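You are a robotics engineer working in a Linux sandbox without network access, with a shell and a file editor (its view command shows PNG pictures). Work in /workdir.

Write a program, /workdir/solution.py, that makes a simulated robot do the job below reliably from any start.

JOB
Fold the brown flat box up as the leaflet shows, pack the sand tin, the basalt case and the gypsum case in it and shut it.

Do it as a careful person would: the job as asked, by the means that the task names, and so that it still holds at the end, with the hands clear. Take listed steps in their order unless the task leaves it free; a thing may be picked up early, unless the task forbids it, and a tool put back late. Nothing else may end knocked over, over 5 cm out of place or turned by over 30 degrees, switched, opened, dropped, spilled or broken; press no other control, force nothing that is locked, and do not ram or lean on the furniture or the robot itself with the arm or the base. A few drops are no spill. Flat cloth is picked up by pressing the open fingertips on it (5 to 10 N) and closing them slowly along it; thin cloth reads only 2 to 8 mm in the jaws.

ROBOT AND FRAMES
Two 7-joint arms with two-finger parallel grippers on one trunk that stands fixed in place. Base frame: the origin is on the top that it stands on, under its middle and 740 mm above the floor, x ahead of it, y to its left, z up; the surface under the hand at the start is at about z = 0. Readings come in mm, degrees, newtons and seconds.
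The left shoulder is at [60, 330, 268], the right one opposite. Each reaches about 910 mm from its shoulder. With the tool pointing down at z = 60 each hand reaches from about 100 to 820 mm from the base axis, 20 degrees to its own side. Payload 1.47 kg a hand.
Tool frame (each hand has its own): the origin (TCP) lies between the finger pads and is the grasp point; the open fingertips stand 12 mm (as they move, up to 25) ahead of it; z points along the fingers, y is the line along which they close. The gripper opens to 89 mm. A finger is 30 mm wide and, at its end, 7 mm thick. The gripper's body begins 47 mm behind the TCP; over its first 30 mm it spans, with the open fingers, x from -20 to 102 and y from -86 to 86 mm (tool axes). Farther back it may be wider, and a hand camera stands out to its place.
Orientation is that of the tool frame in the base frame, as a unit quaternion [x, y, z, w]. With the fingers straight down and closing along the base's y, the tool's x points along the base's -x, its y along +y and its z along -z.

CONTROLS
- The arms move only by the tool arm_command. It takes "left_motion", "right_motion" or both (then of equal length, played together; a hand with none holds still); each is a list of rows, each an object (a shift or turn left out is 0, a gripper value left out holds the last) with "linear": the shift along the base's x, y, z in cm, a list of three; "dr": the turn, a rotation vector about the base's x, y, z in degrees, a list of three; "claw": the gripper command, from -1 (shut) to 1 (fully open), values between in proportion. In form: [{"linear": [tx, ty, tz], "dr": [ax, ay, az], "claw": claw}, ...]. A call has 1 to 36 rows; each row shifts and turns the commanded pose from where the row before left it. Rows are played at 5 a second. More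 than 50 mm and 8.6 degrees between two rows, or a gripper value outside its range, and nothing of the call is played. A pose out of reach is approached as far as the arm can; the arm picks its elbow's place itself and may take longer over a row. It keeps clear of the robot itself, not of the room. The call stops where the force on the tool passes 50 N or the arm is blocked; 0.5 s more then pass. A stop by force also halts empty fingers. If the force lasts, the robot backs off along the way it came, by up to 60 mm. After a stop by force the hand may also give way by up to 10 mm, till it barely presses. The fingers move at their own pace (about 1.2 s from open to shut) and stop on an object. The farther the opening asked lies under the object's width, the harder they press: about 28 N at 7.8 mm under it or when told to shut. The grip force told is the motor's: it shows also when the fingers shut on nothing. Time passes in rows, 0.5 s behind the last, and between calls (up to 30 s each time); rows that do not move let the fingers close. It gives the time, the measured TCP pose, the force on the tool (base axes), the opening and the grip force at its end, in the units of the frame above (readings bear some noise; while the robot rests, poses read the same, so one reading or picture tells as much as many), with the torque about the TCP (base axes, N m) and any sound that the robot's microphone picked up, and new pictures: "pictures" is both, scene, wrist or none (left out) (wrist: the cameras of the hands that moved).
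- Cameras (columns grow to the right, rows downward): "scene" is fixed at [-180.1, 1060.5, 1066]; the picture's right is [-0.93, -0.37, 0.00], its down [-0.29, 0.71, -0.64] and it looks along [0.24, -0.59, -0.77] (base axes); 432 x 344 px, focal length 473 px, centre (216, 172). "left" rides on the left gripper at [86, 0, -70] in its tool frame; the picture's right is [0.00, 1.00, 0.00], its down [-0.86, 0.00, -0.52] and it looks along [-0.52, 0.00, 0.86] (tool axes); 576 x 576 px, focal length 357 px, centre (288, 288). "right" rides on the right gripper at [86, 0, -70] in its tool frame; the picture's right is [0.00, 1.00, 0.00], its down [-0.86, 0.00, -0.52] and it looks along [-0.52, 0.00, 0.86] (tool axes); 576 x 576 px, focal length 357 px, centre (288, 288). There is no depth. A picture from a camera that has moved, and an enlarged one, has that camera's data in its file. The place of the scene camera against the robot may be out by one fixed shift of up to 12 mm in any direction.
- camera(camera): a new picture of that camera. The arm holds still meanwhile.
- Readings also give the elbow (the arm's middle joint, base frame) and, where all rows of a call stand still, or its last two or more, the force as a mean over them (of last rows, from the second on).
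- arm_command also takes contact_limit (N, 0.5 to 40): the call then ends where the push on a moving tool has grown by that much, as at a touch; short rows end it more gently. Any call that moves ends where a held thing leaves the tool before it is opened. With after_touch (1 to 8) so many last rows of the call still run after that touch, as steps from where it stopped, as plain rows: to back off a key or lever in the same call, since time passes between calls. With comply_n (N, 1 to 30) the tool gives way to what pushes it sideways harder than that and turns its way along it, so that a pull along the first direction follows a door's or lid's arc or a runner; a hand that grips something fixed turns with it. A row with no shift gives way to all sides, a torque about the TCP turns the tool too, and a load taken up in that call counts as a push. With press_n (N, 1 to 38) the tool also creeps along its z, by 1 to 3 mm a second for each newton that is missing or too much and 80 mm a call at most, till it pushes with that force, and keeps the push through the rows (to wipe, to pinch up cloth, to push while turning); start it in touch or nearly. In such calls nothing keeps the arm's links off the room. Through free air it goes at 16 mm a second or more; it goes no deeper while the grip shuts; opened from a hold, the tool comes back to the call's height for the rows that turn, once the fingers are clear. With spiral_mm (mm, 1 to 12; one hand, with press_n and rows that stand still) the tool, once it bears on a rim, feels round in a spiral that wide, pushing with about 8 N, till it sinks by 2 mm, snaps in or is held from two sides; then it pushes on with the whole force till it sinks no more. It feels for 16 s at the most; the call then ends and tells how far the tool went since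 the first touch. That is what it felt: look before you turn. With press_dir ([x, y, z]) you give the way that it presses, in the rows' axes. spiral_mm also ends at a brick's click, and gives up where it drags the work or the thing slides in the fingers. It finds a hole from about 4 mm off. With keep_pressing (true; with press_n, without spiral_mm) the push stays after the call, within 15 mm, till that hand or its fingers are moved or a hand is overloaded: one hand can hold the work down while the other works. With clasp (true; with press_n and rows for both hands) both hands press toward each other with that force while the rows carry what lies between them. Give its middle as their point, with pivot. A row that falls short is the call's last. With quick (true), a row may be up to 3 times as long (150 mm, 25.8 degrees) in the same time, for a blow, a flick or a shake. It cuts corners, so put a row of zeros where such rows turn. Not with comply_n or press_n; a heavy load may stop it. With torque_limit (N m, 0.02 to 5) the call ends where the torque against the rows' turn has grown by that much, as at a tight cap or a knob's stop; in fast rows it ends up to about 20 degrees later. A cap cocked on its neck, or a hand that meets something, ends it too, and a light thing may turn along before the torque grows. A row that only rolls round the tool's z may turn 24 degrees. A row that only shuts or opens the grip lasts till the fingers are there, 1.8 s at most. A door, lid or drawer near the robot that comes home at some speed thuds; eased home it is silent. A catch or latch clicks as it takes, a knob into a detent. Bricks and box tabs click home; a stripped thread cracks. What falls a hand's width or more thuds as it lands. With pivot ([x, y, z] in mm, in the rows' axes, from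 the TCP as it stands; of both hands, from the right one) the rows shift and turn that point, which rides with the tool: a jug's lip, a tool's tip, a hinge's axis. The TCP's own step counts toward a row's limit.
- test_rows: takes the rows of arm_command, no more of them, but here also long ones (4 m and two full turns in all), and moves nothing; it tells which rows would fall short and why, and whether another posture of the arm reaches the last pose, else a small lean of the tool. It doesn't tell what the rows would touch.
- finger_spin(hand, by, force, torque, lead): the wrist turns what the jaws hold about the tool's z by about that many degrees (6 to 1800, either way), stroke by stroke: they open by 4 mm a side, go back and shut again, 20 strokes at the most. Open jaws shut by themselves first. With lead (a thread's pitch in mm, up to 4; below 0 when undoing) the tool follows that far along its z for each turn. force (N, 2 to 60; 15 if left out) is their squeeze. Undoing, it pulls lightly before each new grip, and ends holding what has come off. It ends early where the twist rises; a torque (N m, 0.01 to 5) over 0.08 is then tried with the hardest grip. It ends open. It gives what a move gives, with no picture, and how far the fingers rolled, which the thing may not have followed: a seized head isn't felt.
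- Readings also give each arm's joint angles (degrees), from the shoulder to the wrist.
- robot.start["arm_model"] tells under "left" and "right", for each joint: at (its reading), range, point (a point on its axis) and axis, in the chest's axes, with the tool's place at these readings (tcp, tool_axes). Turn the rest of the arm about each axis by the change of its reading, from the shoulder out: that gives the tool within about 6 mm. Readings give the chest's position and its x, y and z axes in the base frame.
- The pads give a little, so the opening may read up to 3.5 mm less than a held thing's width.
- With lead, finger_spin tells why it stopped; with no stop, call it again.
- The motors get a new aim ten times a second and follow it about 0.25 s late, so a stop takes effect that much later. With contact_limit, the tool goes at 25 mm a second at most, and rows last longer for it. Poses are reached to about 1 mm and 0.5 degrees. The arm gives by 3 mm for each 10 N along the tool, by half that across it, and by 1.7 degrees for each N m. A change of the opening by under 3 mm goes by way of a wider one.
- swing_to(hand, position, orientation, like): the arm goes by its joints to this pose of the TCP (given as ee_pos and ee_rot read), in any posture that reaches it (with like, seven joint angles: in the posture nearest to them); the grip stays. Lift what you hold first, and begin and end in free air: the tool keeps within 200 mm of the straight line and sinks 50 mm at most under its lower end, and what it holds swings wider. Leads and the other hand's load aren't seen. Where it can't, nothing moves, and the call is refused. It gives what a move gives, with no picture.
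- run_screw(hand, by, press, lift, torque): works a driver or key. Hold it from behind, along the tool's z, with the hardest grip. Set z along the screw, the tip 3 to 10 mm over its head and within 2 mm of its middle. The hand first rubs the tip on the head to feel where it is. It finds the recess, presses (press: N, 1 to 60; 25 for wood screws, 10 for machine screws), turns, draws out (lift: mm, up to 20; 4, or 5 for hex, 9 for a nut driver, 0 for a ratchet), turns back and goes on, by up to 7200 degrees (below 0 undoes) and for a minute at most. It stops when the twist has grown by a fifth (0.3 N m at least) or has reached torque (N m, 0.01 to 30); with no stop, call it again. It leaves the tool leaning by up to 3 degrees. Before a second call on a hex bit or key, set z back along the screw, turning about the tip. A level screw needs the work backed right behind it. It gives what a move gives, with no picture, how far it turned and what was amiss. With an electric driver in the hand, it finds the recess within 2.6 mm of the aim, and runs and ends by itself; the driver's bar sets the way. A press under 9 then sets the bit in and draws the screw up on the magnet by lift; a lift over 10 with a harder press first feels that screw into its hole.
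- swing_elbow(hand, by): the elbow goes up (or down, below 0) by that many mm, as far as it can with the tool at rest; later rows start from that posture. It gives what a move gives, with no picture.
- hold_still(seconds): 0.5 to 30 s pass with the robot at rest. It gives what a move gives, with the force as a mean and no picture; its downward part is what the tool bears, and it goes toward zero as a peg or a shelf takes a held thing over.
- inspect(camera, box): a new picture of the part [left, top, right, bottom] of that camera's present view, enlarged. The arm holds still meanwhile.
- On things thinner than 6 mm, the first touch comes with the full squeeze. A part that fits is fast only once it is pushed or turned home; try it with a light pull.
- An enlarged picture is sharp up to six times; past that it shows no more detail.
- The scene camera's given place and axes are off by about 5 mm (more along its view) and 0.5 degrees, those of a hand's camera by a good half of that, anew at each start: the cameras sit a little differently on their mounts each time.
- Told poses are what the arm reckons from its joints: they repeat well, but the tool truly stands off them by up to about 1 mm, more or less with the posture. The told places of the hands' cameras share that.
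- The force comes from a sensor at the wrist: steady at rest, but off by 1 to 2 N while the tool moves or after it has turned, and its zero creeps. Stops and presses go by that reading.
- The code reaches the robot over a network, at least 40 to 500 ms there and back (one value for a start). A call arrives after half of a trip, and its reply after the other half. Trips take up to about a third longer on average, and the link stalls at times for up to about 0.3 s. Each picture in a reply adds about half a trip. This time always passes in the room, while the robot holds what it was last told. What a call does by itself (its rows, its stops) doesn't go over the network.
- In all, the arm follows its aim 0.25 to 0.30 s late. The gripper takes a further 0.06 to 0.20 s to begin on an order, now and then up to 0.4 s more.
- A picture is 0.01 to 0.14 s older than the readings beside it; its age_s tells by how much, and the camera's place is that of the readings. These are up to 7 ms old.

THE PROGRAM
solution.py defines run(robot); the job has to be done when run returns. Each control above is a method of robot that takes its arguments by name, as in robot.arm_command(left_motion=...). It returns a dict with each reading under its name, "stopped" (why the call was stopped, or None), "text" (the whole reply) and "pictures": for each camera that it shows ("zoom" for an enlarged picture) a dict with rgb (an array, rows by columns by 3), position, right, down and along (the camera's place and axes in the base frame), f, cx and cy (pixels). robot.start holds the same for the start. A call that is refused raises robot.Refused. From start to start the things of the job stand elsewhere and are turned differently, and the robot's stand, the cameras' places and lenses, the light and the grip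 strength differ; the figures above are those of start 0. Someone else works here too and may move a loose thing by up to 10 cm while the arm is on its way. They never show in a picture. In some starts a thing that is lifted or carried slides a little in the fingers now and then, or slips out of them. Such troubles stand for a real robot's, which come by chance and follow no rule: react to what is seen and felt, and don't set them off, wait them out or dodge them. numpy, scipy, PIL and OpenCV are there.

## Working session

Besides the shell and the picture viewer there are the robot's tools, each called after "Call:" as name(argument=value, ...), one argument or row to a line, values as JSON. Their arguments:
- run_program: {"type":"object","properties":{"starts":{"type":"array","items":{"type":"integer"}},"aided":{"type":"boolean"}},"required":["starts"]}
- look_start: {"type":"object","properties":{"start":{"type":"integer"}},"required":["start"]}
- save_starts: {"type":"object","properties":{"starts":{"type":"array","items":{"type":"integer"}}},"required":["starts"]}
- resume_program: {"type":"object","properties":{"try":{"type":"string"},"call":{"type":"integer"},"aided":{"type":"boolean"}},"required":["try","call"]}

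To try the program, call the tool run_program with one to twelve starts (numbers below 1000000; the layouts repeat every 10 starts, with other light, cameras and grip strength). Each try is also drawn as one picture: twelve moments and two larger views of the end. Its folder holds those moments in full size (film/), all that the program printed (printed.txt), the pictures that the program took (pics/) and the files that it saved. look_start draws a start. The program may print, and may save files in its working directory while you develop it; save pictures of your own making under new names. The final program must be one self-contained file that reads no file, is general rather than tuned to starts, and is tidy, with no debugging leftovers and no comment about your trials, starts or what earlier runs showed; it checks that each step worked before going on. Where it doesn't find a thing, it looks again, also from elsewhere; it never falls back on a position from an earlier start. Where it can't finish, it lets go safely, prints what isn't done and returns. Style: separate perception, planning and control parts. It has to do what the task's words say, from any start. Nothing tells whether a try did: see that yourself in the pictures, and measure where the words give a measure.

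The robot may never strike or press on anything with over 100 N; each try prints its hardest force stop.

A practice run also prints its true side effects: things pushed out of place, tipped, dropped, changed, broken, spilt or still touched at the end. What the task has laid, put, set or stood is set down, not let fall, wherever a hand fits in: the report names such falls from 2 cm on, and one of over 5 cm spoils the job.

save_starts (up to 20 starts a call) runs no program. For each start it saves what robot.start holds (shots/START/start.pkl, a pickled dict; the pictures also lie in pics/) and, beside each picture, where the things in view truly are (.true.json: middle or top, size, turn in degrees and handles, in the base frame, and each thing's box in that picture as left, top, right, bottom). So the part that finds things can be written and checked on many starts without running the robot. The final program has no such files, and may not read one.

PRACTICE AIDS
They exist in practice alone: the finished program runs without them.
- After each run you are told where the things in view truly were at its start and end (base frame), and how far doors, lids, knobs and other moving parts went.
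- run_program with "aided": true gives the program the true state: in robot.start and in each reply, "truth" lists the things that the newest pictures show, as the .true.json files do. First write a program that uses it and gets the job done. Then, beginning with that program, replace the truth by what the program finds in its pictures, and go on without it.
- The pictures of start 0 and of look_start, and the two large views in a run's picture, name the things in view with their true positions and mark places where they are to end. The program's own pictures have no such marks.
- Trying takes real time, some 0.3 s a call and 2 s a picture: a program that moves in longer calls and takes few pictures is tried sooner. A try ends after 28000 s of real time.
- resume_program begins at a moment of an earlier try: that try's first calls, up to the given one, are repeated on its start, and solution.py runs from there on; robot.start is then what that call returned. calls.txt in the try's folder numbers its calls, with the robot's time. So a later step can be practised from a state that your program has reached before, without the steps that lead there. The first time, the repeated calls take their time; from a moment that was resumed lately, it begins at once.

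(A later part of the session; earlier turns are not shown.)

```bash
cd /workdir && cat src/50_control.py
```

```text
# ======================================================================
# Control
# ======================================================================

class Rig:
    """Plays poses on the two arms, and keeps what was last ordered and read."""

    def __init__(self, robot, room):
        self.robot, self.room, self.reading = robot, room, robot.start
        self.aims = {hand: self.pose(hand) for hand in HANDS}
        self.clicks = 0
        self.working, self.laden = HANDS[0], None

    def pose(self, hand):
        return Pose(np.array(self.reading[f"{hand}_ee_pos"], float),
                    Rotation.from_quat(self.reading[f"{hand}_ee_rot"]).as_matrix(), self.reading[f"{hand}_finger_gap"])

    def force(self, hand):
        return np.array(self.reading[f"{hand}_force"], float)

    def joints(self, hand):
        return self.reading[f"{hand}_joint angles"]

    def polar(self, hand):
        arm, pose = self.room.arms[hand], self.pose(hand)
        polar, wound = arm.polar(pose.p, pose.axes), -arm.sign * self.joints(hand)[6]
        polar[3] = wound + wrap(polar[3] - wound)
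        return polar

    def aim_at_readings(self, hands):
        self.aims.update({hand: self.pose(hand) for hand in hands})

    def note(self, reading):
        self.reading = reading
        self.clicks += reading["text"].count("click")

    def wait(self, seconds):
        self.note(self.robot.hold_still(seconds=seconds))

    def rows_for(self, paths, step, swing):
        """Rows through the poses, aimed past each by as much as the arm gives under its push."""
        give = {hand: self.room.arms[hand].give(self.joints(hand)) for hand in paths}
        rows = {hand: [] for hand in paths}
        for k in range(max(map(len, paths.values()))):
            legs = {}
            for hand, path in paths.items():
                pose, last = path[min(k, len(path) - 1)], self.aims[hand]
                self.aims[hand] = pose.moved(give[hand] @ pose.push)
                legs[hand] = self.aims[hand].p - last.p, turn_between(last.axes, pose.axes), pose.gap
            count = int(max(max(norm(shift) / step, norm(roll) / swing) for shift, roll, _ in legs.values()) - 0.02) + 1
            for hand, (shift, roll, gap) in legs.items():
                row = {"linear": (shift / count / 10).tolist(), "dr": (roll / count).tolist()}
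                if gap is not None:
                    row["claw"] = float(np.clip(2 * gap / WIDE_OPEN - 1, -1, 1))
                rows[hand] += [row] * count
        return rows

    def play(self, paths, step=46.0, swing=7.8, rest=0):
        """Takes each hand through its poses, by at most so many mm and degrees a row, then rests for some rows."""
        rows = {hand: own + [{"linear": [0, 0, 0]}] * rest for hand, own in self.rows_for(paths, step, swing).items()}
        for first in range(0, max(map(len, rows.values())), 36):
            self.note(self.robot.arm_command(**{f"{hand}_motion": rows[hand][first:first + 36] for hand in rows}))
            if self.reading["stopped"] or "out of reach" in self.reading["text"]:
                raise Setback(self.reading["stopped"] or "a pose is out of reach")

    def travel(self, goals, clutter):
        """Takes the hands through free air to their goals."""
        self.aim_at_readings(HANDS)
        arms, start = self.room.arms, np.array([self.polar(hand) for hand in HANDS])
        goal = np.array([arms[hand].polar(goals[hand].p, goals[hand].axes) for hand in HANDS])
        gaps = {hand: (self.pose(hand).gap, self.pose(hand).gap if goals[hand].gap is None else goals[hand].gap)
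                for hand in HANDS}
        way = find_way(self.room, start, goal, gaps, clutter, self.laden)
        self.play({hand: [Pose(p, axes, goals[hand].gap if row > 2 else None)
                          for row, (p, axes) in enumerate(zip(*arms[hand].cartesian(way[:, k])))] + [goals[hand]]
                   for k, hand in enumerate(HANDS)})
        for hand in HANDS:
            self.straighten(hand)
        self.aim_at_readings(HANDS)
        self.play({hand: [goals[hand]] for hand in HANDS})

    def straighten(self, hand):
        """Brings an elbow that has drifted aside back up, in steps so small that the hand stays in place."""
        pose, joints = self.pose(hand), self.joints(hand)
        for like in np.linspace(joints, self.room.arms[hand].posture(pose), int(abs(joints[2]) / 25 + 1.4))[1:]:
            with contextlib.suppress(self.robot.Refused):
                self.note(self.robot.swing_to(hand=hand, position=pose.p.tolist(), like=like.tolist(),
                                              orientation=Rotation.from_matrix(pose.axes).as_quat().tolist()))

    def let_go(self):
        """Ends whatever the hands were doing: a sample is set down, and the fingers open and rise."""
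        self.wait(0.5)
        for hand in (self.working, other(self.working)):
            if hand == self.laden and self.pose(hand).p[2] > 30:
                rows = [{"linear": [0, 0, (25 - self.pose(hand).p[2]) / 200]}] * 20
                self.note(self.robot.arm_command(**{f"{hand}_motion": rows}, contact_limit=5))
            self.aim_at_readings([hand])
            here = self.pose(hand)
            here = here.opened(here.gap + 14 if here.gap > 2 else None)
            with contextlib.suppress(Setback):
                self.play({hand: [here]}, rest=2)
            with contextlib.suppress(Setback):
                self.play({hand: [here.at_height(max(HOVER + 25, min(here.p[2] + 50, 400)))]}, step=10)
        self.laden = None


class Handwork:
    """What the hands do with a thing; poses and forces are in that thing's frame."""

    def __init__(self, rig, place, hand):
        self.rig, self.place, self.hand = rig, place, hand
        rig.working = hand

    def move(self, *poses, helper=(), **pace):
        paths = {self.hand: poses, other(self.hand): helper}
        self.rig.play({hand: list(map(self.place.pose, path)) for hand, path in paths.items() if path}, **pace)

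    def position(self):
        return self.place.local(self.rig.pose(self.hand).p)

    def force(self):
        return self.rig.force(self.hand) @ self.place.axes

    def gap(self):
        return self.rig.pose(self.hand).gap

    def pick_up(self, grasp, width):
        self.move(grasp.moved(25 * UP), step=20)
        self.move(grasp, step=6)
        self.move(grasp.opened(width - 9), rest=2)
        self.rig.laden = self.hand
        if abs(self.gap() - width) > 5:
            raise Setback("the fingers have no proper hold on the sample")
        self.move(grasp.at_height(HOVER).opened(None), step=15)

    def set_down(self, grasp, width):
        if self.gap() < width - 6:
            raise Setback("the sample has slipped out")
        self.move(grasp.moved(12 * UP).opened(None), step=12)
        self.move(grasp.opened(None), step=3)
        self.move(grasp.opened(width + 14), rest=1)
        self.rig.laden = None
        self.move(grasp.at_height(HOVER).opened(None), step=15)

    def drag(self, spot, route):
        """Pulls the flat blank along under the shut fingers, which slip on it a little."""
        self.move(spot.moved(3 * UP), step=8)
        self.move(spot.pushing(-9 * UP), step=1.5)
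        shifts = [1.15 * self.place.local(vec(x, y)) for x, y, _ in route]
        self.move(*(spot.moved(shift).pushing(3.4 * (shift - last) / max(norm(shift - last), 1e-6) - 9 * UP)
                    for last, shift in zip(shifts, shifts[1:])), step=5)
        self.move(spot.moved(shifts[-1] + 2 * UP), spot.moved(shifts[-1]).at_height(HOVER), step=15)

    def grip_wall(self, grip):
        self.move(grip, step=6)
        self.move(grip.opened(0), rest=2)
        if not 1 < self.gap() < 14:
            raise Setback("the fingers have no proper hold on the wall")

    def carry(self, grip, route):
        """Slides the box along by one of its walls."""
        self.grip_wall(grip)
        self.rig.play({self.hand: [Place(*place).pose(grip.opened(0).moved(UP)) for place in route]}, step=20, rest=1)
        self.place = Place(*route[-1])
        self.move(grip.opened(24), rest=2)
        self.move(grip.at_height(HOVER).opened(None), step=15)


class Folding(Handwork):
    """One step of the leaflet, with a working and a helping hand."""

    def __init__(self, rig, box, step, casting):
        super().__init__(rig, box.place, casting.hand)
        self.angles, self.step, self.worker, self.helper = box.angles, step, casting.worker, casting.helper

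    def perform(self):
        getattr(self, self.step.kind)()

    @contextlib.contextmanager
    def held_down(self, force):
        hover, spot = self.helper.poses
        hold = spot.pushing(-force * UP)
        self.move(helper=[spot.moved(3 * UP)], step=8)
        self.move(helper=[spot.moved(-UP), hold], step=1.7)
        yield hold
        self.move(helper=[spot, hover], step=15)

    def feel_table(self, peg, radius):
        """The peg, set to the height at which it touches the table just outside the panel."""
        self.move(peg.at(radius, 10, 1), step=10)
        self.move(peg.at(radius, 2.5, 1), step=3)
        unloaded = self.force()
        self.move(peg.at(radius, -1.4, 1), step=1.3)
        level = self.position()[2] - peg.at(radius, 2 * FINGER_HALF_WIDTH * sin(1), 1).p[2]
        if level > 1.6:
            raise Setback("the fingers came down on the card")
        return peg.shifted(upward=level if (self.force() - unloaded)[2] > 1.5 else -1.0), unloaded

    def lift_edge(self, peg, width, hold, push=20.0):
        """Presses against the panel's free edge and lifts it by friction, so that the peg gets under it."""
        peg, unloaded = self.feel_table(peg, width + 6)
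        braced = hold.pushing(hold.push + push / 2 * peg.out)
        for _ in range(3):
            self.move(peg.at(width + 5, 0.7, 1), peg.on_panel(width, 0, 1), step=2.5)
            for _ in range(3):
                self.move(peg.on_panel(width, 0, 1, inward=0.6 * push), helper=[braced], step=2.5)
                peg = peg.shifted(outward=(self.position() - peg.at(width, 0, 1).p) @ peg.out)
                if (self.force() - unloaded) @ peg.out > 5:
                    break
            self.move(peg.on_panel(width, 0, 1, inward=0.8 * push),
                      *(peg.on_panel(width, angle, 1, inward=push, around=CREASE_MOMENT / width * min(1, angle / 14))
                        for angle in (0, 3, 7, 12, 18, 24, 30, 37, 44, 50)))
            lifted = norm(self.force() - unloaded) > 5
            self.move(peg.on_panel(width, 40, 1, inward=push / 4), peg.on_panel(width, 30, 1),
                      peg.on_panel(width + 4, 20, 1), peg.at(width + 5, 4, 1), helper=[hold], step=5)
            if lifted:
                return peg
        raise Setback(f"the edge of the {self.step.panel} does not come up")

    def stand_up(self, peg, width, slope):
        """Slides under a panel that lies at this slope or steeper, and pushes it upright."""
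        overlaps = [slope, 65, 90], [width * sin(slope) - 4, 7, 11]
        self.move(peg.at(width + 4, 4), step=10)
        self.move(*(peg.on_panel(width, angle, overlap=np.interp(angle, *overlaps),
                                 around=CREASE_MOMENT / width * (angle > slope))
                    for angle in (slope, 35, 50, 65, 78, 90)), step=5)

    def raise_panel(self, farthest, seconds):
        """Bends the panel well past where it is to stay, as card springs back."""
        peg, width = self.worker.detail, PANELS[self.step.panel].width
        radius = width - 11
        with self.held_down(32) as hold:
            if self.angles[self.step.panel] < 20:
                peg = self.lift_edge(peg, width, hold)
            self.stand_up(peg, width, 22)
            self.move(*(peg.on_panel(radius, angle, around=9.5) for angle in np.linspace(100, farthest, 6)), step=5)
            self.rig.wait(seconds)
            self.move(*(peg.on_panel(radius + 4, angle) for angle in np.linspace(farthest, 95, 4)),
                      peg.at(12, width), peg.at(12, 80), step=8)

    def raise_side(self):
        self.raise_panel(149, 20)

    def raise_wing(self):
        self.raise_panel(118, 0.5)   # left sprung, the wings hold the lid shut against the sides

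    def raise_flap(self):
        self.raise_panel(150, 20)

    def nudge_side(self, peg):
        self.move(peg.at(22, 62, 0), step=20)
        self.move(peg.at(22, 38, 0), peg.on_panel(37, 96, 0, around=1), step=5, rest=2)
        self.move(peg.at(12, 38, 0), peg.at(12, 80, 0), step=10)

    def square_side(self):
        with self.held_down(25):
            self.nudge_side(self.worker.detail)

    def fold_ear(self):
        ear, peg = self.step.panel, self.worker.detail
        with self.held_down(25):
            self.move(ear_pose(ear, peg.heading, -42), step=7)
            self.move(*(ear_pose(ear, peg.heading, angle) for angle in np.linspace(-15, 172, 14)), step=10, rest=1)
            self.move(*(ear_pose(ear, peg.heading, angle) for angle in np.linspace(172, 75, 6)),
                      ear_pose(ear, peg.heading, 75, 65), step=20)
            self.nudge_side(peg)

    def roll_front(self):
        heading = self.worker.detail
        with self.held_down(32) as hold:
            if self.angles["front wall"] + self.angles["inner wall"] < 20:
                self.lift_edge(Peg(vec(0, -146), vec(0, -1), -90), 50, hold, 18)
            self.stand_up(peg_for("front wall", 0), 97, 9)
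            self.move(*(jaw_pose(-90, v, z, 0, force) for v, z, force in (
                (-95, 85, (3, -1)), (-84, 79, (2, -2)), (-77, 73, (2, -3)), (-70, 64, (0, -3)), (-66, 56, (0, -3)))),
                step=2.5)
            self.move(jaw_pose(heading, -63, 56, 0, (0, -3)), swing=5)
            self.move(*(jaw_pose(heading, -63, 56, gap, (0, -3)) for gap in np.linspace(0, 46, 12)), step=2.5)
            self.move(*(jaw_pose(heading, *knot) for knot in (
                (-63, 42, 46, (-1, -4)), (-65, 27, 42, (-3, -4)), (-67, 22, 38, (-3, -3)), (-69, 18, 34, (-2, -2)),
                (-70, 14, 30, (0, -1)), (-69, 6, 30))), step=2.5)
            self.lock_inner_wall(heading)

    def lock_inner_wall(self, heading):
        """Pinches the inner wall against the outer one, then presses its tabs down into their slots."""
        def astride(v, z, gap, lean=0):
            return tip_at(vec(0, v, z), leaning(down(heading), vec(0, -1), lean), 22).opened(gap)

        self.rig.clicks = 0
        self.move(astride(-85, 6, 26), astride(-86, 6, 0), step=2, rest=3)
        for lean in (4, 8, 12):
            self.move(astride(-88, 6.5, 0, lean), step=2, swing=2, rest=2)
            self.move(astride(-90, 6.5, 0), step=2, swing=2, rest=1)
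            if self.gap() < 13:
                break
        pinched = 6 < self.gap() < 13
        self.move(astride(-90, 6.5, 30), rest=2)
        self.move(astride(-90, 68, 30), step=10)
        if not pinched:
            raise Setback("the inner wall does not go in")
        top = astride(FRONT_MIDDLE, WALL_HEIGHT + 1, 0)
        self.move(top.moved(16 * UP), rest=3)
        for force in (16, 26):
            self.move(top.pushing(-force * UP), step=2.5, rest=2)
            if self.rig.clicks >= 2:
                break
        self.move(top, top.at_height(HOVER), step=12)

    def raise_back(self):
        """Lifts the lid by its flap far enough to get under it, then pushes it over with the back wall."""
        u, heading = self.worker.detail
        holder, grip = Handwork(self.rig, self.place, other(self.hand)), self.helper.poses[1].moved(-4 * UP)
        holder.grip_wall(grip)
        self.rig.working = self.hand
        self.grip_wall(flap_pose(u, heading, 0, 14, 30))
        self.move(*(flap_pose(u, heading, angle, 14, 0) for angle in np.linspace(0, 42, 9)), step=10, rest=3)
        self.move(*(flap_pose(u, heading, angle, 14, 0) for angle in np.linspace(42, 8, 6)), step=12)
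        self.move(flap_pose(u, heading, 8, 14, 30), rest=2)
        self.move(flap_pose(u, heading, 8, 55, 30), step=10)
        peg = peg_for("back wall", u)
        self.move(peg.at(248, 110, 3))
        self.move(peg.at(244, 15, 3), step=15)
        self.move(peg.at(240, 5, 3), *(peg.on_panel(230, *knot, around=1.2) for knot in (
            (5, 3, 15), (12, 8, 22), (18, 12, 26), (25, 15, 28), (35, 15, 30), (45, 15, 32), (55, 15, 35),
            (65, 12, 38), (78, 6, 40), (90, 0, 40))), step=7)
        self.move(*(lid_peg(u).on_panel(150, angle, 0, around=1.3) for angle in (100, 110, 120, 125)), step=8)
        self.rig.wait(15)
        self.move(*(lid_peg(u).on_panel(150, angle, 0) for angle in (110, 90, 75, 60)), peg.at(90, 260, 0), step=12)
        holder.move(grip.opened(24), rest=2)
        holder.move(grip.at_height(HOVER).opened(None), step=15)

    def tuck_wings(self):
        """Both hands press the wings in and lower the lid by them until they are between the sides."""
        def both(knots, step, rise=0):
            paths = [[wing_pose(side, stance.detail, *knot).moved(rise * UP) for knot in knots]
                     for side, stance in ((1, self.worker), (-1, self.helper))]
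            self.move(*paths[0], helper=paths[1], step=step)

        start = self.angles["back wall"], self.angles["lid"]
        both([(*start, 120)], 15)
        both([(*start, 89, 4), (*start, 89, 12)], 3)
        both([(*angles, 89, 12) for angles in np.linspace(start, (90, max(25, start[1])), 6)], 6)
        both([(90, lid, 89, 12, 5) for lid in np.linspace(max(25, start[1]) + 7, 73, 6)], 4)
        self.rig.wait(10)
        both([(90, 73, 100, 0, 5)], 3)
        both([(90, 73, 104, 0, 5)], 20, rise=50)

    def press_shut(self):
        """One hand presses the lid down while the other guides its flap in behind the front wall."""
        (peg, radius), guide = self.worker.detail, self.helper.detail

        def on_lid(angle, force=2.5):
            return peg.on_panel(radius, angle, 0, around=force * 115 / radius)

        unloaded = self.force()
        self.move(on_lid(150), on_lid(160), step=5)
        self.move(helper=[guide.at(120, 70, 12), guide.at(102, 60, 12)], step=6)
        self.move(on_lid(165), step=5)
        self.move(helper=[guide.at(85, 60, 12)], step=3)
        self.move(on_lid(170, 3), step=3)
        if (self.force() - unloaded)[2] > 10:
            raise Setback("the flap has caught on the front wall")
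        self.move(helper=[guide.at(130, 62, 12), guide.at(130, 100, 12)], step=20)
        self.move(*(on_lid(angle, 4) for angle in (174, 177, 180, 181)), step=3)
        self.rig.wait(15)
        self.move(on_lid(175, 0), self.worker.poses[0], step=6)
```

```bash
cd /workdir && cat src/60_job.py; cat dev/trace.py dev/build.py dev/x0.py
```

```text
# ======================================================================
# The job
# ======================================================================

# Stops (x, y, z, heading) of the left hand on a look round the table; the right hand mirrors them.
ROUND = ((290, 150, 400, 180), (290, 250, 400, -165), (280, 430, 400, -135), (330, 400, 420, -80),
         (340, 430, 440, -20), (300, 230, 420, 0), (300, 130, 420, 0))
LOOKS = ((380, 0), (300, 55), (330, -55))   # height and swing of the viewpoints round the box
GOOD_AGREEMENT = 0.75


class Observer:
    """Takes the hand cameras round, and keeps what they have shown of the box and the samples."""

    def __init__(self, rig):
        self.rig, self.room = rig, rig.room
        self.mounts = {hand: np.zeros(6) for hand in HANDS}
        self.box, self.samples = None, {}

    def packed(self, name):
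        return name in self.samples and abs(self.box.place.local(self.samples[name].origin)).max() < 80

    def note_box(self, box):
        """The samples in the box go along with it."""
        for name in filter(self.packed, SAMPLES):
            place, before = self.samples[name], self.box.place
            self.samples[name] = Place(*box.place.point(before.local(place.origin))[:2],
                                       place.yaw + box.place.yaw - before.yaw)
        self.box = box

    def clutter(self, without=None):
        points = [place.point(SAMPLES[name].corners) for name, place in self.samples.items() if name != without]
        return cKDTree(np.concatenate(points + [self.box.surface() if self.box else np.zeros((1, 3))]))

    def views(self, hands=HANDS):
        poses = {hand: self.rig.pose(hand) for hand in HANDS}
        return [View(self.rig.robot.camera(camera=hand)["pictures"][hand], hand, poses[hand].gap,
                     self.room.screens(hand, poses), self.mounts[hand]) for hand in hands]

    def views_from(self, poses):
        self.rig.travel(poses, self.clutter())
        return self.views()

    def look_round(self):
        return [view for x, y, z, heading in ROUND for view in self.views_from(
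            {hand: Pose(vec(x, side * y, z), down(side * heading), WIDE_OPEN) for hand, side in zip(HANDS, (1, -1))})]

    def survey(self):
        """Finds everything on the table, and calibrates the cameras on the flat blank."""
        views = self.look_round()
        self.room.leaflet = find_leaflet(views)
        self.room.table = find_table(views, self.room.leaflet)
        box = find_box(views, FLAT)
        for height, swing in LOOKS:
            views += self.views_from(viewpoints(self.room, box, height, swing))
        box = fit_box(views, box, mounts=self.mounts)
        if agreement(views, box) < GOOD_AGREEMENT:
            raise Setback("the flat box is not found")
        self.box = box
        self.note_samples(views)

    def note_samples(self, views):
        for name, sample in SAMPLES.items():
            place = find_sample(views, sample, CARD * self.packed(name))
            if place:
                self.samples[name] = place

    def look(self, outcomes):
        """Finds the box anew, with its creases as expected or else as in one of the outcomes."""
        views = []
        for height, swing in LOOKS:
            views += self.views_from(viewpoints(self.room, self.box, height, swing))
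            box = track_box(views, self.box, outcomes)
            if agreement(views, box) > GOOD_AGREEMENT:
                self.note_box(box)
                self.note_samples(views)
                return
        raise Setback("the box is not seen clearly")

    def confirm_box(self, hands):
        if agreement(self.views(hands), self.box, 4) < 0.4:
            raise Setback("the box is not where it was")

    def confirm_sample(self, name, hand):
        """The sample's place as seen from close by."""
        sample, before = SAMPLES[name], self.samples.pop(name)
        seen = find_sample(self.views([hand]), sample)
        if seen is None:
            raise Setback(f"the {name} is not where it was")
        turned = (seen.yaw - before.yaw + sample.symmetry / 2) % sample.symmetry - sample.symmetry / 2
        self.samples[name] = replace(seen, yaw=before.yaw + turned)
        if norm(seen.origin - before.origin) > 12 or abs(turned) > 10:
            raise Setback(f"the {name} has moved")
        return self.samples[name]


class Job:
    """Looks, does the next thing that is needed, and looks again."""
    MOST_TRIES, MOST_SETBACKS, MOST_ACTIONS = 6, 20, 90

    def __init__(self, robot):
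        self.room = Room(robot.start)
        self.rig = Rig(robot, self.room)
        self.seen = Observer(self.rig)
        self.planner = None
        self.outcomes = []                      # what the last step may have left
        self.tries = collections.Counter()
        self.grudges = collections.Counter()    # against stances that have been tried

    def work(self):
        setbacks = 0
        for _ in range(self.MOST_ACTIONS):
            try:
                self.observe()
                if not self.undone() or max(self.tries.values(), default=0) > self.MOST_TRIES:
                    break
                self.advance()
            except (Setback, self.rig.robot.Refused) as setback:
                print("Setback:", setback)
                self.rig.let_go()
                setbacks += 1
                if setbacks > self.MOST_SETBACKS:
                    break

    def undone(self):
        if self.seen.box is None:
            return ["find the box, fold it, pack it and shut it"]
        steps = [step.name for step in steps_left(self.seen.box.angles)]
        return steps + [f"pack the {name}" for name in SAMPLES if not self.seen.packed(name)]

    def observe(self):
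        if self.planner is None:
            self.seen.survey()
            self.planner = Planner(self.room, self.seen.box.place.yaw)
        else:
            self.seen.look(self.outcomes)
            self.outcomes = []
        if len(self.seen.samples) < len(SAMPLES):
            self.seen.note_samples(self.seen.look_round())

    def advance(self):
        box = self.seen.box
        legs = self.planner.itinerary(box, steps_left(box.angles))
        loose = [name for name in SAMPLES if not self.seen.packed(name)]
        for name in loose:
            if name not in self.seen.samples:
                self.tries[name] += 2
                raise Setback(f"the {name} is not found")
        ground = self.planner.claimed_ground(box, legs[:1])
        in_the_way = [name for name in loose if ground.query(self.seen.samples[name].array[:2])[0] < 95]
        if loose and legs[0].step.kind == "tuck_wings" and self.pack(loose):
            return
        if in_the_way and self.put_aside(in_the_way, legs):
            return
        if legs[0].place != box.place:
            self.shift_box(legs[0].place)
        elif loose and legs[0].step.kind == "tuck_wings":
            if not self.put_aside(loose, legs):
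                raise Setback(f"no hand can take the {loose[0]}")
        else:
            self.fold(legs[0].step)

    def approach(self, hand, poses):
        """Takes one hand to the first of the poses, and the other out of the way of them all."""
        idle = standing_by(self.room, other(hand), self.rig.polar(other(hand)), poses)
        self.rig.travel({hand: poses[0], other(hand): idle}, self.seen.clutter())
        return idle

    def fold(self, step):
        box = self.seen.box
        casting = Chart(self.room, box.place.array[None]).hands(step, self.grudges)[1][0]
        self.grudges[casting.hand, casting.worker] += 6
        self.rig.travel({casting.hand: box.place.pose(casting.worker.poses[0]),
                         other(casting.hand): box.place.pose(casting.helper.poses[0])}, self.seen.clutter())
        self.seen.confirm_box(HANDS)
        self.tries[step] += 1
        self.outcomes = [step.result] + step.outcomes
        Folding(self.rig, box, step, casting).perform()
        self.seen.note_box(box.bent(step.result))

    def shift_box(self, goal):
        box = self.seen.box
        route, grips = self.planner.route(box.place, goal, box.angles), walls_to_grip(box.angles)
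        if grips:
            hand, stance, route = self.planner.escort(route, grips)
        else:
            hand, stance, route = self.planner.escort(route[:LONGEST_DRAG], spots_to_drag(box.place, goal))
        self.approach(hand, [Place(*place).pose(stance.poses[0]) for place in route])
        self.seen.confirm_box([hand])
        work = Handwork(self.rig, box.place, hand)
        (work.carry if grips else work.drag)(stance.poses[1], route)
        self.seen.note_box(Box(Place(*route[-1]), box.angles))

    def pack(self, names):
        place = self.seen.box.place
        return any(self.move_sample(name, grid(*place.point(vec(*SAMPLES[name].slot))[:2, None],
                                               place.yaw + np.arange(0, 360, SAMPLES[name].symmetry)), CARD)
                   for name in names)

    def put_aside(self, names, legs):
        claimed = self.planner.claimed_ground(self.seen.box, legs)
        for name in names:
            spots = self.planner.free_spots(claimed, [place for key, place in self.seen.samples.items() if key != name])
            goals = np.concatenate([np.insert(spots, 2, yaw, 1) for yaw in range(0, 360, 45)])
            if self.move_sample(name, goals, 0):
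                return True
        return False

    def move_sample(self, name, goals, level):
        """Takes the sample to the best of the goals; tells whether a hand can."""
        clutter = self.seen.clutter(without=name)
        plan = self.planner.transfer(SAMPLES[name], self.seen.samples[name], goals, level, clutter)
        if plan is None:
            return False
        hand, grasp, width, goal = plan
        hover, arrival = grasp.at_height(HOVER + 25), goal.pose(grasp.at_height(HOVER).opened(None))
        idle = self.approach(hand, [self.seen.samples[name].pose(hover.opened(WIDE_OPEN)), arrival])
        place = self.seen.confirm_sample(name, hand)
        self.tries[name] += 1
        del self.seen.samples[name]
        Handwork(self.rig, place, hand).pick_up(grasp, width)
        self.rig.travel({hand: arrival, other(hand): idle}, clutter)
        if level:
            self.seen.confirm_box(HANDS)
        Handwork(self.rig, goal, hand).set_down(grasp.moved(level * UP), width)
        self.seen.samples[name] = goal
        return True


def run(robot):
    job = Job(robot)
    job.work()
    undone = job.undone()
    print("Not done: " + "; ".join(undone) + "." if undone else "The box is folded, packed and shut.")


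# ---- development trace (not part of the final program)
import json as _json, time as _time, traceback as _tb
_log = open('log.txt', 'a'); _det = open('detail.txt', 'a'); _J = {}; _T = {}; _N = [0]
def print(*a):
    t = _J['job'].rig.reading.get('t', 0) if 'job' in _J else 0
    for f in (_log, _det): f.write(f'[{t:.0f} #{_N[0]}] ' + ' '.join(map(str, a)) + '\n'); f.flush()
def _r(x, n=1): return str(np.round(np.asarray(x, float), n).tolist() if n else np.rint(x).astype(int).tolist()).replace(' ', '')
def _s(n): return ''.join(w[0] for w in n.split()).upper()
def _tname(n): return 'brown flat box ' + {'flap': 'lid flap'}.get(n, n.replace('wing', 'lid wing'))
class _Robot:
    def __init__(s, r): s._r = r; s.start = r.start; s.Refused = r.Refused
    def __getattr__(s, k):
        def call(**kw):
            _N[0] += 1
            try: r = getattr(s._r, k)(**kw)
            except s.Refused as e: print('  REFUSED', k, str(e)[:150]); raise
            for t in r.get('truth') or []: _T[t['name']] = t
            notes = [l for l in r['text'].split('\n') if not l.startswith(('t:', 'left_', 'right_', 'chest ', 'stops so far', 'left joints allow', 'right joints allow', 'hardest press'))]
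            if notes and k not in ('camera', 'inspect'): print('  NOTE', k, ' / '.join(notes)[:230])
            if k == 'swing_to': _det.write(f"   {r['t']:.0f} #{_N[0]} swing {kw['hand'][0]} q{_r(r[kw['hand']+'_joint angles'],0)}\n")
            if k == 'arm_command':
                w = _J.get('work'); rig = _J['job'].rig; pl = w.place if w else Place(0, 0, 0)
                _det.write(f"   {r['t']:.0f} #{_N[0]} " + ' | '.join(f"{h[0]} {_r(pl.local(np.add(r[h+'_ee_pos'], Rotation.from_quat(r[h+'_ee_rot']).apply([0,0,tip_reach(r[h+'_finger_gap'])]))))} F{_r(np.array(r[h+'_force'])@pl.axes,0)} g{r[h+'_finger_gap']} q{_r(r[h+'_joint angles'],0)}" for h in HANDS if h + '_motion' in kw) + '\n')
            return r
        return call
def _true_place():
    b = _T['brown flat box']; P = []; Q = []; ys = [b['yaw']]
    for n, off in (('left side', 90), ('right side', -90), ('front wall', 180), ('back wall', 0)):
        t = _T.get('brown flat box ' + n)
        if t: ys.append(b['yaw'] + wrap(bearing(np.array(t['axis'])) - off - b['yaw']))
    return np.array([*b['centre'][:2], np.mean([y for y in ys if abs(y - b['yaw']) < 1.2])])
def _report(o, tag):
    b = o.box; out = f"{tag} {_r(b.place.array, 0)} agree {_J.get('agree', 0):.2f}"
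    if 'brown flat box' in _T:
        e = b.place.array - _true_place(); e[2] = wrap(e[2]); out += f' err {_r(e)}'
    shown = _J.setdefault('shown', {})
    for n, a in b.angles.items():
        t = _T.get(_tname(n), {}).get('now', a); old = shown.get(n, (0, 0))
        if abs(a - old[0]) > 2 or abs(t - old[1]) > 2: out += f' {_s(n)}={a:.0f}' + (f'({t:.0f})' if _T else ''); shown[n] = (a, t)
    for n, p in o.samples.items():
        if n in _T and norm(p.array[:2] - _T[n]['centre'][:2]) > 4: out += f" {n[:4]} {_r(p.array,0)} true {_T[n]['centre']}"
    print(out)
    so = lambda s: s and (s.normals.tolist(), s.offsets.tolist())
    with open('state.jsonl', 'a') as f:
        f.write(_json.dumps(dict(call=_N[0], mounts={h: m.tolist() for h, m in o.mounts.items()}, leaflet=so(o.room.leaflet), table=so(o.room.table), place=b.place.array.tolist(), angles={k: float(v) for k, v in b.angles.items()},
            samples={n: p.array.tolist() for n, p in o.samples.items()}, model=_J['model'], truth={n: _T[_tname(n)]['now'] for n in b.angles if _tname(n) in _T}, true_place=_true_place().tolist() if 'brown flat box' in _T else None)) + '\n')
def _wrap(cls, name, before=None, after=None):
    f = getattr(cls, name)
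    def g(self, *a, **k):
        if before: before(self, *a, **k)
        r = f(self, *a, **k)
        if after: after(self, r, *a)
        return r
    setattr(cls, name, g)
_agreement = agreement
def agreement(*a):
    _J['agree'] = _agreement(*a); return _J['agree']
_wrap(Observer, 'survey', after=lambda o, r: (_report(o, 'SURVEY'), print(' leaflet', o.room.leaflet and (_r(o.room.leaflet.normals[0], 2), _r(o.room.leaflet.offsets, 0)), 'table', _r(o.room.table.offsets, 0), {n[:3]: _r(p.array, 0) for n, p in o.samples.items()})))
_wrap(Observer, 'look', after=lambda o, r, *a: _report(o, 'look'))
_wrap(Observer, 'confirm_box', after=lambda o, r, *a: _J['agree'] < .85 and print(f"  confirm {_J['agree']:.2f}"))
_wrap(Handwork, '__init__', after=lambda w, r, *a: _J.update(work=w))
_wrap(Rig, 'travel', before=lambda *a, **k: _J.pop('work', None))
_wrap(Folding, 'perform', before=lambda w: print('FOLD', w.step.name, w.hand[0], _r(w.worker.poses[1].p[:2], 0), 'h', _r(bearing(w.worker.poses[1].axes[:, 0]), 0), 'helper', _r(w.helper.poses[1].p[:2], 0), 'h', _r(bearing(w.helper.poses[1].axes[:, 0]), 0)))
_wrap(Folding, 'lift_edge', after=lambda w, r, peg, *a: print('  felt', _r([(r.hinge - peg.hinge) @ peg.out, r.hinge[2]])))
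for _n in ('drag', 'carry'): _wrap(Handwork, _n, before=lambda w, p, route, _n=_n: print(_n.upper(), w.hand[0], _r(p.p[:2], 0), '->', _r(route[-1], 0)))
for _n in ('pick_up', 'set_down'): _wrap(Handwork, _n, before=lambda w, p, width, _n=_n: print(_n.upper(), w.hand[0], _r(w.place.array, 0), width, 'lean', _r(np.degrees(np.arccos(min(1, -p.axes[2, 2]))), 0)))
_STATE = None
def run(robot):
    robot = _Robot(robot)
    if _STATE:
        _N[0] = _STATE['at']
        robot.start = {**robot.hold_still(seconds=0.5), 'arm_model': _STATE['model']}
    _J['model'] = robot.start['arm_model']
    job = _J['job'] = Job(robot)
    if _STATE:
        so = lambda s: s and Solid(*map(np.array, s)); o = job.seen
        job.room.leaflet, job.room.table = so(_STATE['leaflet']), so(_STATE['table'])
        o.mounts = {h: np.array(m) for h, m in _STATE['mounts'].items()}; o.box = Box(Place(*_STATE['place']), _STATE['angles'])
        o.samples = {n: Place(*p) for n, p in _STATE['samples'].items()}; job.planner = Planner(job.room, o.box.place.yaw)
    try:
        _main(job)
    except Exception:
        print('CRASH', _tb.format_exc()[-900:])
    print('END', job.undone(), 'cpu', round(_time.process_time()))
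def _main(job): job.work()
"""build.py [final] | [run call] [-n actions] [-x extra.py]"""
import sys,glob,json
a=sys.argv[1:]; s=''.join(open(f).read() for f in sorted(glob.glob('/workdir/src/*.py')))
if a[:1]!=['final']:
    s+=open('/workdir/dev/trace.py').read()
    if a and not a[0].startswith('-'):
        st=[x for x in map(json.loads,open(f'/workdir/runs/{a[0]}/state.jsonl')) if x['call']<=int(a[1])][-1]; st['at']=int(a[1])
        s+=f'_STATE = {st!r}\n'
    if '-n' in a: s+=f"Job.MOST_ACTIONS = {a[a.index('-n')+1]}\n"
    if '-x' in a: s+=open(a[a.index('-x')+1]).read()
compile(s,'solution.py','exec'); open('/workdir/solution.py','w').write(s)
Job.MOST_SETBACKS=4; Job.MOST_TRIES=3; Job.MOST_ACTIONS=42
```

```bash
cd /workdir && cat src/30_perception.py
```

```text
# ======================================================================
# Perception
# ======================================================================

CARD_WARMTH = 0.10     # (red - blue) over the sum of the colours, above which a pixel is card
LEAFLET_SIZE = (420.0, 200.0, 270.0)


class View:
    """A picture of a hand camera: its geometry, and what each pixel shows."""

    def __init__(self, picture, hand, gap, screens, mount):
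        self.hand, self.focal = hand, picture["f"]
        self.centre = np.array([picture["cx"], picture["cy"]]) - 0.5
        self.told = (np.array(picture["position"], float),
                     np.stack([picture["right"], picture["down"], picture["along"]], 1))
        self.remount(mount)
        rgb = np.asarray(picture["rgb"], np.float32)
        self.shape = rgb.shape[:2]
        self.clear = ~self.screened(screens, gap)
        value = rgb.mean(2)
        neutral = self.clear & (np.ptp(rgb, axis=2) < 0.2 * value)
        neutral = neutral if neutral.sum() > 2000 else np.ones_like(neutral)
        white = np.median(rgb[neutral & (value >= np.percentile(value[neutral], 70))], 0)
        self.rgb = rgb / np.clip(white, 0.9 * white.mean(), 1.1 * white.mean())
        self.warmth = self.rgb[..., 0] - self.rgb[..., 2]
        smooth = cv2.GaussianBlur(self.rgb, (0, 0), 0.8)
        self.hue, self.saturation, self.value = cv2.split(cv2.cvtColor(smooth, cv2.COLOR_RGB2HSV))
        self.card = ((smooth[..., 0] - smooth[..., 2] > CARD_WARMTH * smooth.sum(2) + 0.01)
                     & (self.hue > 17) & (self.hue < 55))
        self.evidence = (self.clear * np.where(self.card, 1.0, -1.0 * (self.value > 0.25))).astype(np.float32)

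    def remount(self, mount):
        """Corrects the told camera by a shift and a turn in its own axes."""
        self.position = self.told[0] + self.told[1] @ mount[:3]
        self.axes = self.told[1] @ turn(mount[3:])

    def screened(self, balls, gap):
        """The pixels that the robot's body or this hand's own fingers may cover."""
        rows, columns = self.shape
        pixels = grid(np.arange(2, rows, 4), np.arange(2, columns, 4))[:, ::-1]
        to_balls = balls[:, :3] - self.position
        along = self.rays(pixels) @ to_balls.T
        hit = ((along > 0) & ((to_balls ** 2).sum(1) - along ** 2 < balls[:, 3] ** 2)).any(1)
        across, below = abs(pixels[:, 0] - self.centre[0]) / self.focal, (pixels[:, 1] - self.centre[1]) / self.focal
        depth = 97 + 0.86 * tip_reach(gap)
        past_tips = below - (24 - 0.52 * tip_reach(gap)) / depth + 0.03
        inner = gap / 2 / depth
        hit |= (past_tips > 0) & (across > 0.8 * inner - 0.03) & (across < inner + 0.12 + 0.9 * past_tips)
        hit |= below > 0.72
        return cv2.resize(hit.reshape(rows // 4, -1).astype(np.uint8), (columns, rows)) > 0

    def project(self, points):
        local = (points - self.position) @ self.axes
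        return self.centre + self.focal * local[..., :2] / np.maximum(local[..., 2:], 5.0)

    def rays(self, pixels):
        local = np.concatenate([(pixels - self.centre) / self.focal, np.ones_like(pixels[..., :1])], -1)
        return (local / norm(local)[..., None]) @ self.axes.T

    def on_level(self, pixels, z):
        rays = self.rays(pixels)
        return self.position + rays * (z - self.position[2]) / np.minimum(rays[..., 2:], -1e-3)

    def read(self, image, pixels):
        """The image's values at the nearest pixels, zero outside it."""
        column, row = np.rint(pixels[..., 0]).astype(int), np.rint(pixels[..., 1]).astype(int)
        inside = (column >= 0) & (column < self.shape[1]) & (row >= 0) & (row < self.shape[0])
        return image[row * inside, column * inside] * inside


# ---------------------------------------------------------------- the box

def silhouette(view, box):
    mask, frames = np.zeros(view.shape, np.uint8), box.frames()
    for name, outline in OUTLINES.items():
        axes, shift = frames[name]
        for face in (-CARD / 2, 0, CARD / 2):
            corners = view.project((outline + face * UP) @ axes.T + shift)
            cv2.fillPoly(mask, [np.rint(corners * 8).astype(np.int32)], 1, shift=3)
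    return mask


def likeness(views, box):
    """Pixels of card less pixels of other things within the box's silhouettes."""
    return sum(float(view.evidence[silhouette(view, box) > 0].sum()) for view in views)


def search_place(views, angles, places):
    """Of these places, the one where a box with these angles covers the most card."""
    points = folded(SURFACE, angles)[::2]
    blurred = [cv2.GaussianBlur(view.evidence, (0, 0), 3) for view in views]
    scores = [sum(view.read(image, view.project(placed(part, points))).sum(1) for view, image in zip(views, blurred))
              for part in np.array_split(places, len(places) // 500 + 1)]
    return Place(*places[np.argmax(np.concatenate(scores))])


def search_angles(views, box, choices):
    """The box with the best of these choices of crease angles."""
    return max((box.bent(choice) for choice in choices), key=lambda candidate: likeness(views, candidate))


def card_middle(views):
    """The middle of the largest patch of card on the table, or None."""
    xs, ys = np.arange(-500, 900, 8), np.arange(-900, 900, 8)
    cells = grid(xs, ys, [CARD])
    votes = sum(view.read(view.evidence, view.project(cells)) for view in views).reshape(len(xs), -1)
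    patches = cv2.morphologyEx((votes > 0).astype(np.uint8), cv2.MORPH_OPEN, np.ones((7, 7)))
    count, labels = cv2.connectedComponents(patches)
    if count < 2:
        return None
    best = max(range(1, count), key=lambda label: votes[labels == label].sum())
    return cells[labels.ravel() == best].mean(0)


class Contour:
    """Points on the box's silhouette in one view, matched with the edge of the card that is seen there."""

    def __init__(self, view, box, reach):
        self.view = view
        names = np.concatenate([[name] * len(points) for name, (points, _) in EDGE_SAMPLES.items()] * 2)
        flat, along = (np.concatenate([sample[k] for sample in EDGE_SAMPLES.values()] * 2) for k in (0, 1))
        self.panels = np.array([list(PANELS).index(name) for name in names])
        middle = self.project(box, flat)
        tangents = self.project(box, flat + along) - middle
        normals = tangents[:, ::-1] * [1, -1] / np.maximum(norm(tangents), 1e-6)[:, None]
        normals[len(normals) // 2:] *= -1
        outer_face = np.sign(((self.project(box, flat + UP) - middle) * normals).sum(1))
        flat = flat + np.outer(outer_face, UP) * CARD / 2
        pixels = self.project(box, flat)
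        mask = silhouette(view, box)
        keep = norm(tangents) > 0.2
        for offset in (1.8, 3.5, 6):
            keep &= view.read(mask, pixels + offset * normals) == 0
            keep &= view.read(view.clear, pixels + offset * normals) & view.read(view.clear, pixels - offset * normals)
        self.expected = self.panels[keep]
        offsets, found = self.edges(pixels[keep], normals[keep], reach)
        keep = np.flatnonzero(keep)[found]
        self.panels, self.flat, self.normals = self.panels[keep], flat[keep], normals[keep]
        self.seen = pixels[keep] + offsets[found, None] * self.normals

    def project(self, box, flat):
        frames = box.frames()
        axes, shifts = (np.array([frames[name][k] for name in PANELS])[self.panels] for k in (0, 1))
        return self.view.project(np.einsum("nij,nj->ni", axes, flat) + shifts)

    def edges(self, pixels, normals, reach):
        """Along each normal, how far out the card ends, and whether it does so within reach."""
        steps = np.arange(-reach - 4, reach + 4.1, 0.5)
        lines = pixels[:, None] + steps[:, None] * normals[:, None]
        card = self.view.read(self.view.card, lines).astype(float)
        sums = np.cumsum(card, 1)
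        drop = (2 * sums[:, 8:-8] - sums[:, 2:-14] - sums[:, 14:-2]) / 6
        best = np.argmax(drop - 0.01 * abs(steps[8:-8]), 1)
        rows = np.arange(len(pixels))
        near = lines[rows[:, None], best[:, None] + np.arange(1, 16)]
        warmth = map_coordinates(self.view.warmth, [near[..., 1], near[..., 0]], order=1, mode="nearest")
        inner, outer = warmth[:, :3].mean(1, keepdims=True), warmth[:, -3:].mean(1, keepdims=True)
        share = np.clip((warmth[:, 3:-3] - outer) / np.maximum(inner - outer, 1e-3), -0.1, 1.1)
        return steps[best + 4] - 0.25 + share.sum(1) / 2, drop[rows, best] > 0.6

    def misses(self, box):
        return ((self.project(box, self.flat) - self.seen) * self.normals).sum(1)


def fit_box(views, box, slack=None, mounts=None):
    """Refines the box's place, the angles named in slack and, if given, the cameras' mounts."""
    slack, hands = slack or {}, list(mounts or ())
    spread = np.concatenate([[20, 20, 5], list(slack.values())] + [[3, 3, 3, 0.4, 0.4, 0.4]] * len(hands))
    prior = np.concatenate([box.place.array, [box.angles[name] for name in slack], np.zeros(6 * len(hands))])

    def apply(values):
        for hand, mount in zip(hands, values[3 + len(slack):].reshape(-1, 6)):
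            mounts[hand] = mount
        for view in views if hands else ():
            view.remount(mounts[view.hand])
        return Box(Place(*values[:3]), {**box.angles, **dict(zip(slack, values[3:]))})

    def residuals(change):
        trial = apply(prior + change * spread)
        return np.concatenate([contour.misses(trial) for contour in contours] + [change])

    change = np.zeros_like(prior)
    for reach in (14, 8, 4, 3):
        contours = [Contour(view, apply(prior + change * spread), reach) for view in views]
        change = least_squares(residuals, change, loss="cauchy", f_scale=reach / 4, max_nfev=12).x
    return apply(prior + change * spread)


def agreement(views, box, within=2.5):
    """The share of the box's silhouette that is seen within so many mm of where it should be."""
    expected = matched = 0
    for view in views:
        pixels = max(2.0, within * view.focal / view.position[2])
        contour = Contour(view, box, np.ceil(pixels) + 1)
        expected += len(contour.expected)
        matched += (abs(contour.misses(box)) < pixels).sum()
    return (matched + 5) / (expected + 5)


def places_around(place, reach, slant):
    shifts = np.linspace(-reach, reach, 17)
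    return place.array + grid(shifts, shifts, np.linspace(-slant, slant, 9))


def find_box(views, angles):
    """The box with these angles, wherever it is."""
    middle = card_middle(views)
    if middle is None:
        raise Setback("no card is seen")
    centre, boxes = folded(SURFACE, angles).mean(0), []
    for yaw in range(0, 360, 60):
        place = Place(*(middle - Place(0, 0, yaw).point(centre))[:2], yaw)
        for reach, slant in ((100, 28), (20, 6)):
            place = search_place(views, angles, places_around(place, reach, slant))
        boxes.append(Box(place, angles))
    boxes = sorted(boxes, key=lambda box: likeness(views, box))[-3:]
    return max((fit_box(views, box) for box in boxes), key=lambda box: agreement(views, box))


def track_box(views, box, outcomes):
    """The box at or near its last place, with its angles as they are or as in one of the outcomes."""
    best = 0, box
    for reach, slant in ((0, 0), (50, 8), (150, 36)):
        place = search_place(views, box.angles, places_around(box.place, reach, slant)) if reach else box.place
        found = search_angles(views, fit_box(views, Box(place, box.angles)), [{}] + outcomes)
        found = fit_box(views, found, loose_creases(found.angles))
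        best = max(best, (agreement(views, found), found), key=lambda scored: scored[0])
        if best[0] > 0.9:
            break
    return best[1]


# ------------------------------------------------------------ the samples

def labelled_patches(view, hues):
    """Outlines of patches of these hues round a white label; glare may pale them, so several limits are tried."""
    tinted = ((view.hue - hues[0]) % 360 < hues[1] - hues[0]) & (view.value > 0.1) & view.clear
    for saturation in (0.22, 0.13, 0.08):
        coloured = cv2.dilate((tinted & (view.saturation > saturation)).astype(np.uint8), np.ones((3, 3)))
        for outline in cv2.findContours(coloured, cv2.RETR_EXTERNAL, cv2.CHAIN_APPROX_SIMPLE)[0]:
            hull = cv2.convexHull(outline)
            if cv2.contourArea(hull) > 250:
                inside = cv2.fillConvexPoly(np.zeros(view.shape, np.uint8), hull, 1) > 0
                if np.mean((view.saturation[inside] < 0.2) & (view.value[inside] > 0.4)) > 0.08:
                    yield hull[:, 0]


def sample_sightings(view, sample, level):
    """Places of the things of this sample's colour and shape, each with how badly it fits."""
    ways = np.stack([cos(np.arange(0, 360, 10)), sin(np.arange(0, 360, 10))])
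    for hull in labelled_patches(view, sample.hues):
        extent = (hull @ ways).max(0) - 1
        middle = view.on_level((hull.min(0) + hull.max(0)) / 2, level + 15)
        scale = norm(middle - view.position) / view.focal

        def misses(values):
            corners = Place(*values).point(sample.corners) + level * UP
            return ((view.project(corners) @ ways).max(0) - extent) * scale

        if scale < 3 and 800 < cv2.contourArea(hull) * scale ** 2 < 15000:
            fit = min((least_squares(misses, [*middle[:2], yaw], max_nfev=15) for yaw in range(1, sample.symmetry, 60)),
                      key=lambda result: result.cost)
            yield float(np.sqrt(np.mean(fit.fun ** 2))) + scale, Place(*fit.x)


def find_sample(views, sample, level=0.0):
    sightings = [s for view in views for s in sample_sightings(view, sample, level) if s[0] < 5]
    return min(sightings, key=lambda sighting: sighting[0])[1] if sightings else None


# ------------------------------------------------------- the surroundings

@dataclass(frozen=True, eq=False)
class Solid:
    """A convex body given by the outward normals and offsets of its faces."""
    normals: np.ndarray
    offsets: np.ndarray

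    def distance(self, points):
        return (points @ self.normals.T - self.offsets).max(-1)


def raised_points(views):
    """Points above the table, triangulated from features that two views share."""
    sift, features, points = cv2.SIFT_create(nfeatures=900), [], [np.zeros((0, 3))]
    for view in views:
        grey = np.clip(view.rgb.mean(2) * 200, 0, 255).astype(np.uint8)
        spots, looks = sift.detectAndCompute(grey, view.clear.astype(np.uint8))
        if len(spots) > 10:
            features.append((view.position, view.rays(np.array([spot.pt for spot in spots])), looks))
    for (from_a, rays_a, looks_a), (from_b, rays_b, looks_b) in itertools.combinations(features, 2):
        unlike = distances(looks_a, looks_b)
        nearest = np.partition(unlike, 1, axis=1)
        good = nearest[:, 0] < 0.75 * nearest[:, 1]
        a, b = rays_a[good], rays_b[unlike.argmin(1)[good]]
        overlap, base = (a * b).sum(1), from_b - from_a
        parallax = np.maximum(1 - overlap ** 2, 1e-9)
        on_a = from_a + a * ((a @ base - overlap * (b @ base)) / parallax)[:, None]
        on_b = from_b + b * ((overlap * (a @ base) - b @ base) / parallax)[:, None]
        points.append(((on_a + on_b) / 2)[(norm(on_a - on_b) < 2.5) & (parallax > 0.015)])
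    points = np.concatenate(points)
    return points[(points[:, 2] > 26) & (points[:, 2] < LEAFLET_SIZE[2]) & (norm(points[:, :2]) < 950)]


def find_leaflet(views):
    """The wedge that the standing leaflet takes up, or None."""
    points = raised_points(views)
    if len(points) < 25:
        return None
    a, b, c = points[np.random.default_rng(0).integers(len(points), size=(3, 400))]
    normals = np.cross(b - a, c - a)
    normals /= np.maximum(norm(normals), 1e-9)[:, None]
    near = abs(points @ normals.T - (a * normals).sum(1)) < 4
    face = points[near[:, np.argmax(near.sum(0) * (abs(abs(normals[:, 2]) - 0.45) < 0.3))]]
    if len(face) < 20:
        return None
    middle = face.mean(0)
    normal = np.linalg.svd(face - middle, full_matrices=False)[2][2]
    normal *= np.sign(normal[2])
    front = normal * [1, 1, 0] / norm(normal[:2])
    along = np.cross(UP, front)
    first, last = np.percentile(face @ along, [0.5, 99.5])
    width, depth, height = LEAFLET_SIZE
    foot = middle @ normal / norm(normal[:2])
    return Solid(np.array([normal, -front, along, -along, UP]), np.array(
        [middle @ normal, depth - foot, max(last, first + width), max(-first, width - last), height]))


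def find_table(views, leaflet):
    """The rectangle of table top around the robot, as far as it is seen."""
    ticks = np.arange(-900, 900, 5.0)
    cells = grid(ticks, ticks, [0])
    votes, looks = np.zeros(len(cells)), np.zeros(len(cells))
    for view in views:
        pixels = view.project(cells)
        seen = view.read(view.clear, pixels)
        for share in (0.05, 0.2, 0.35, 0.5) if leaflet else ():
            seen &= leaflet.distance(cells + share * (view.position - cells)) > 0
        top = view.card | ((view.value > 0.76) & (view.saturation < 0.15))
        votes += seen * np.where(view.read(top, pixels), 1, -1)
        looks += seen
    score = np.where(looks > 0, votes / np.maximum(looks, 1), -0.1).reshape(len(ticks), -1)
    origin, best = len(ticks) // 2, None
    for yaw in np.arange(-12, 12.1, 0.5):
        turned = cv2.warpAffine(score, cv2.getRotationMatrix2D((origin, origin), -yaw, 1), score.shape, borderValue=-1)
        spans = [slice(origin - 10, origin + 30), slice(origin - 60, origin + 60)]
        for axis in (0, 1, 0, 1):
            sums = np.cumsum(turned[:, spans[1]].sum(1) if axis == 0 else turned[spans[0]].sum(0))
            spans[axis] = slice(np.argmin(sums[:origin]) + 1, origin + np.argmax(sums[origin:]) + 1)
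        if best is None or turned[tuple(spans)].sum() > best[0]:
            best = turned[tuple(spans)].sum(), yaw, spans
    _, yaw, (rows, columns) = best
    x, y = Place(0, 0, yaw).axes.T[:2]
    return Solid(np.array([x, -x, y, -y]), np.array(
        [ticks[rows.stop - 1], -ticks[rows.start], ticks[columns.stop - 1], -ticks[columns.start]]))
```

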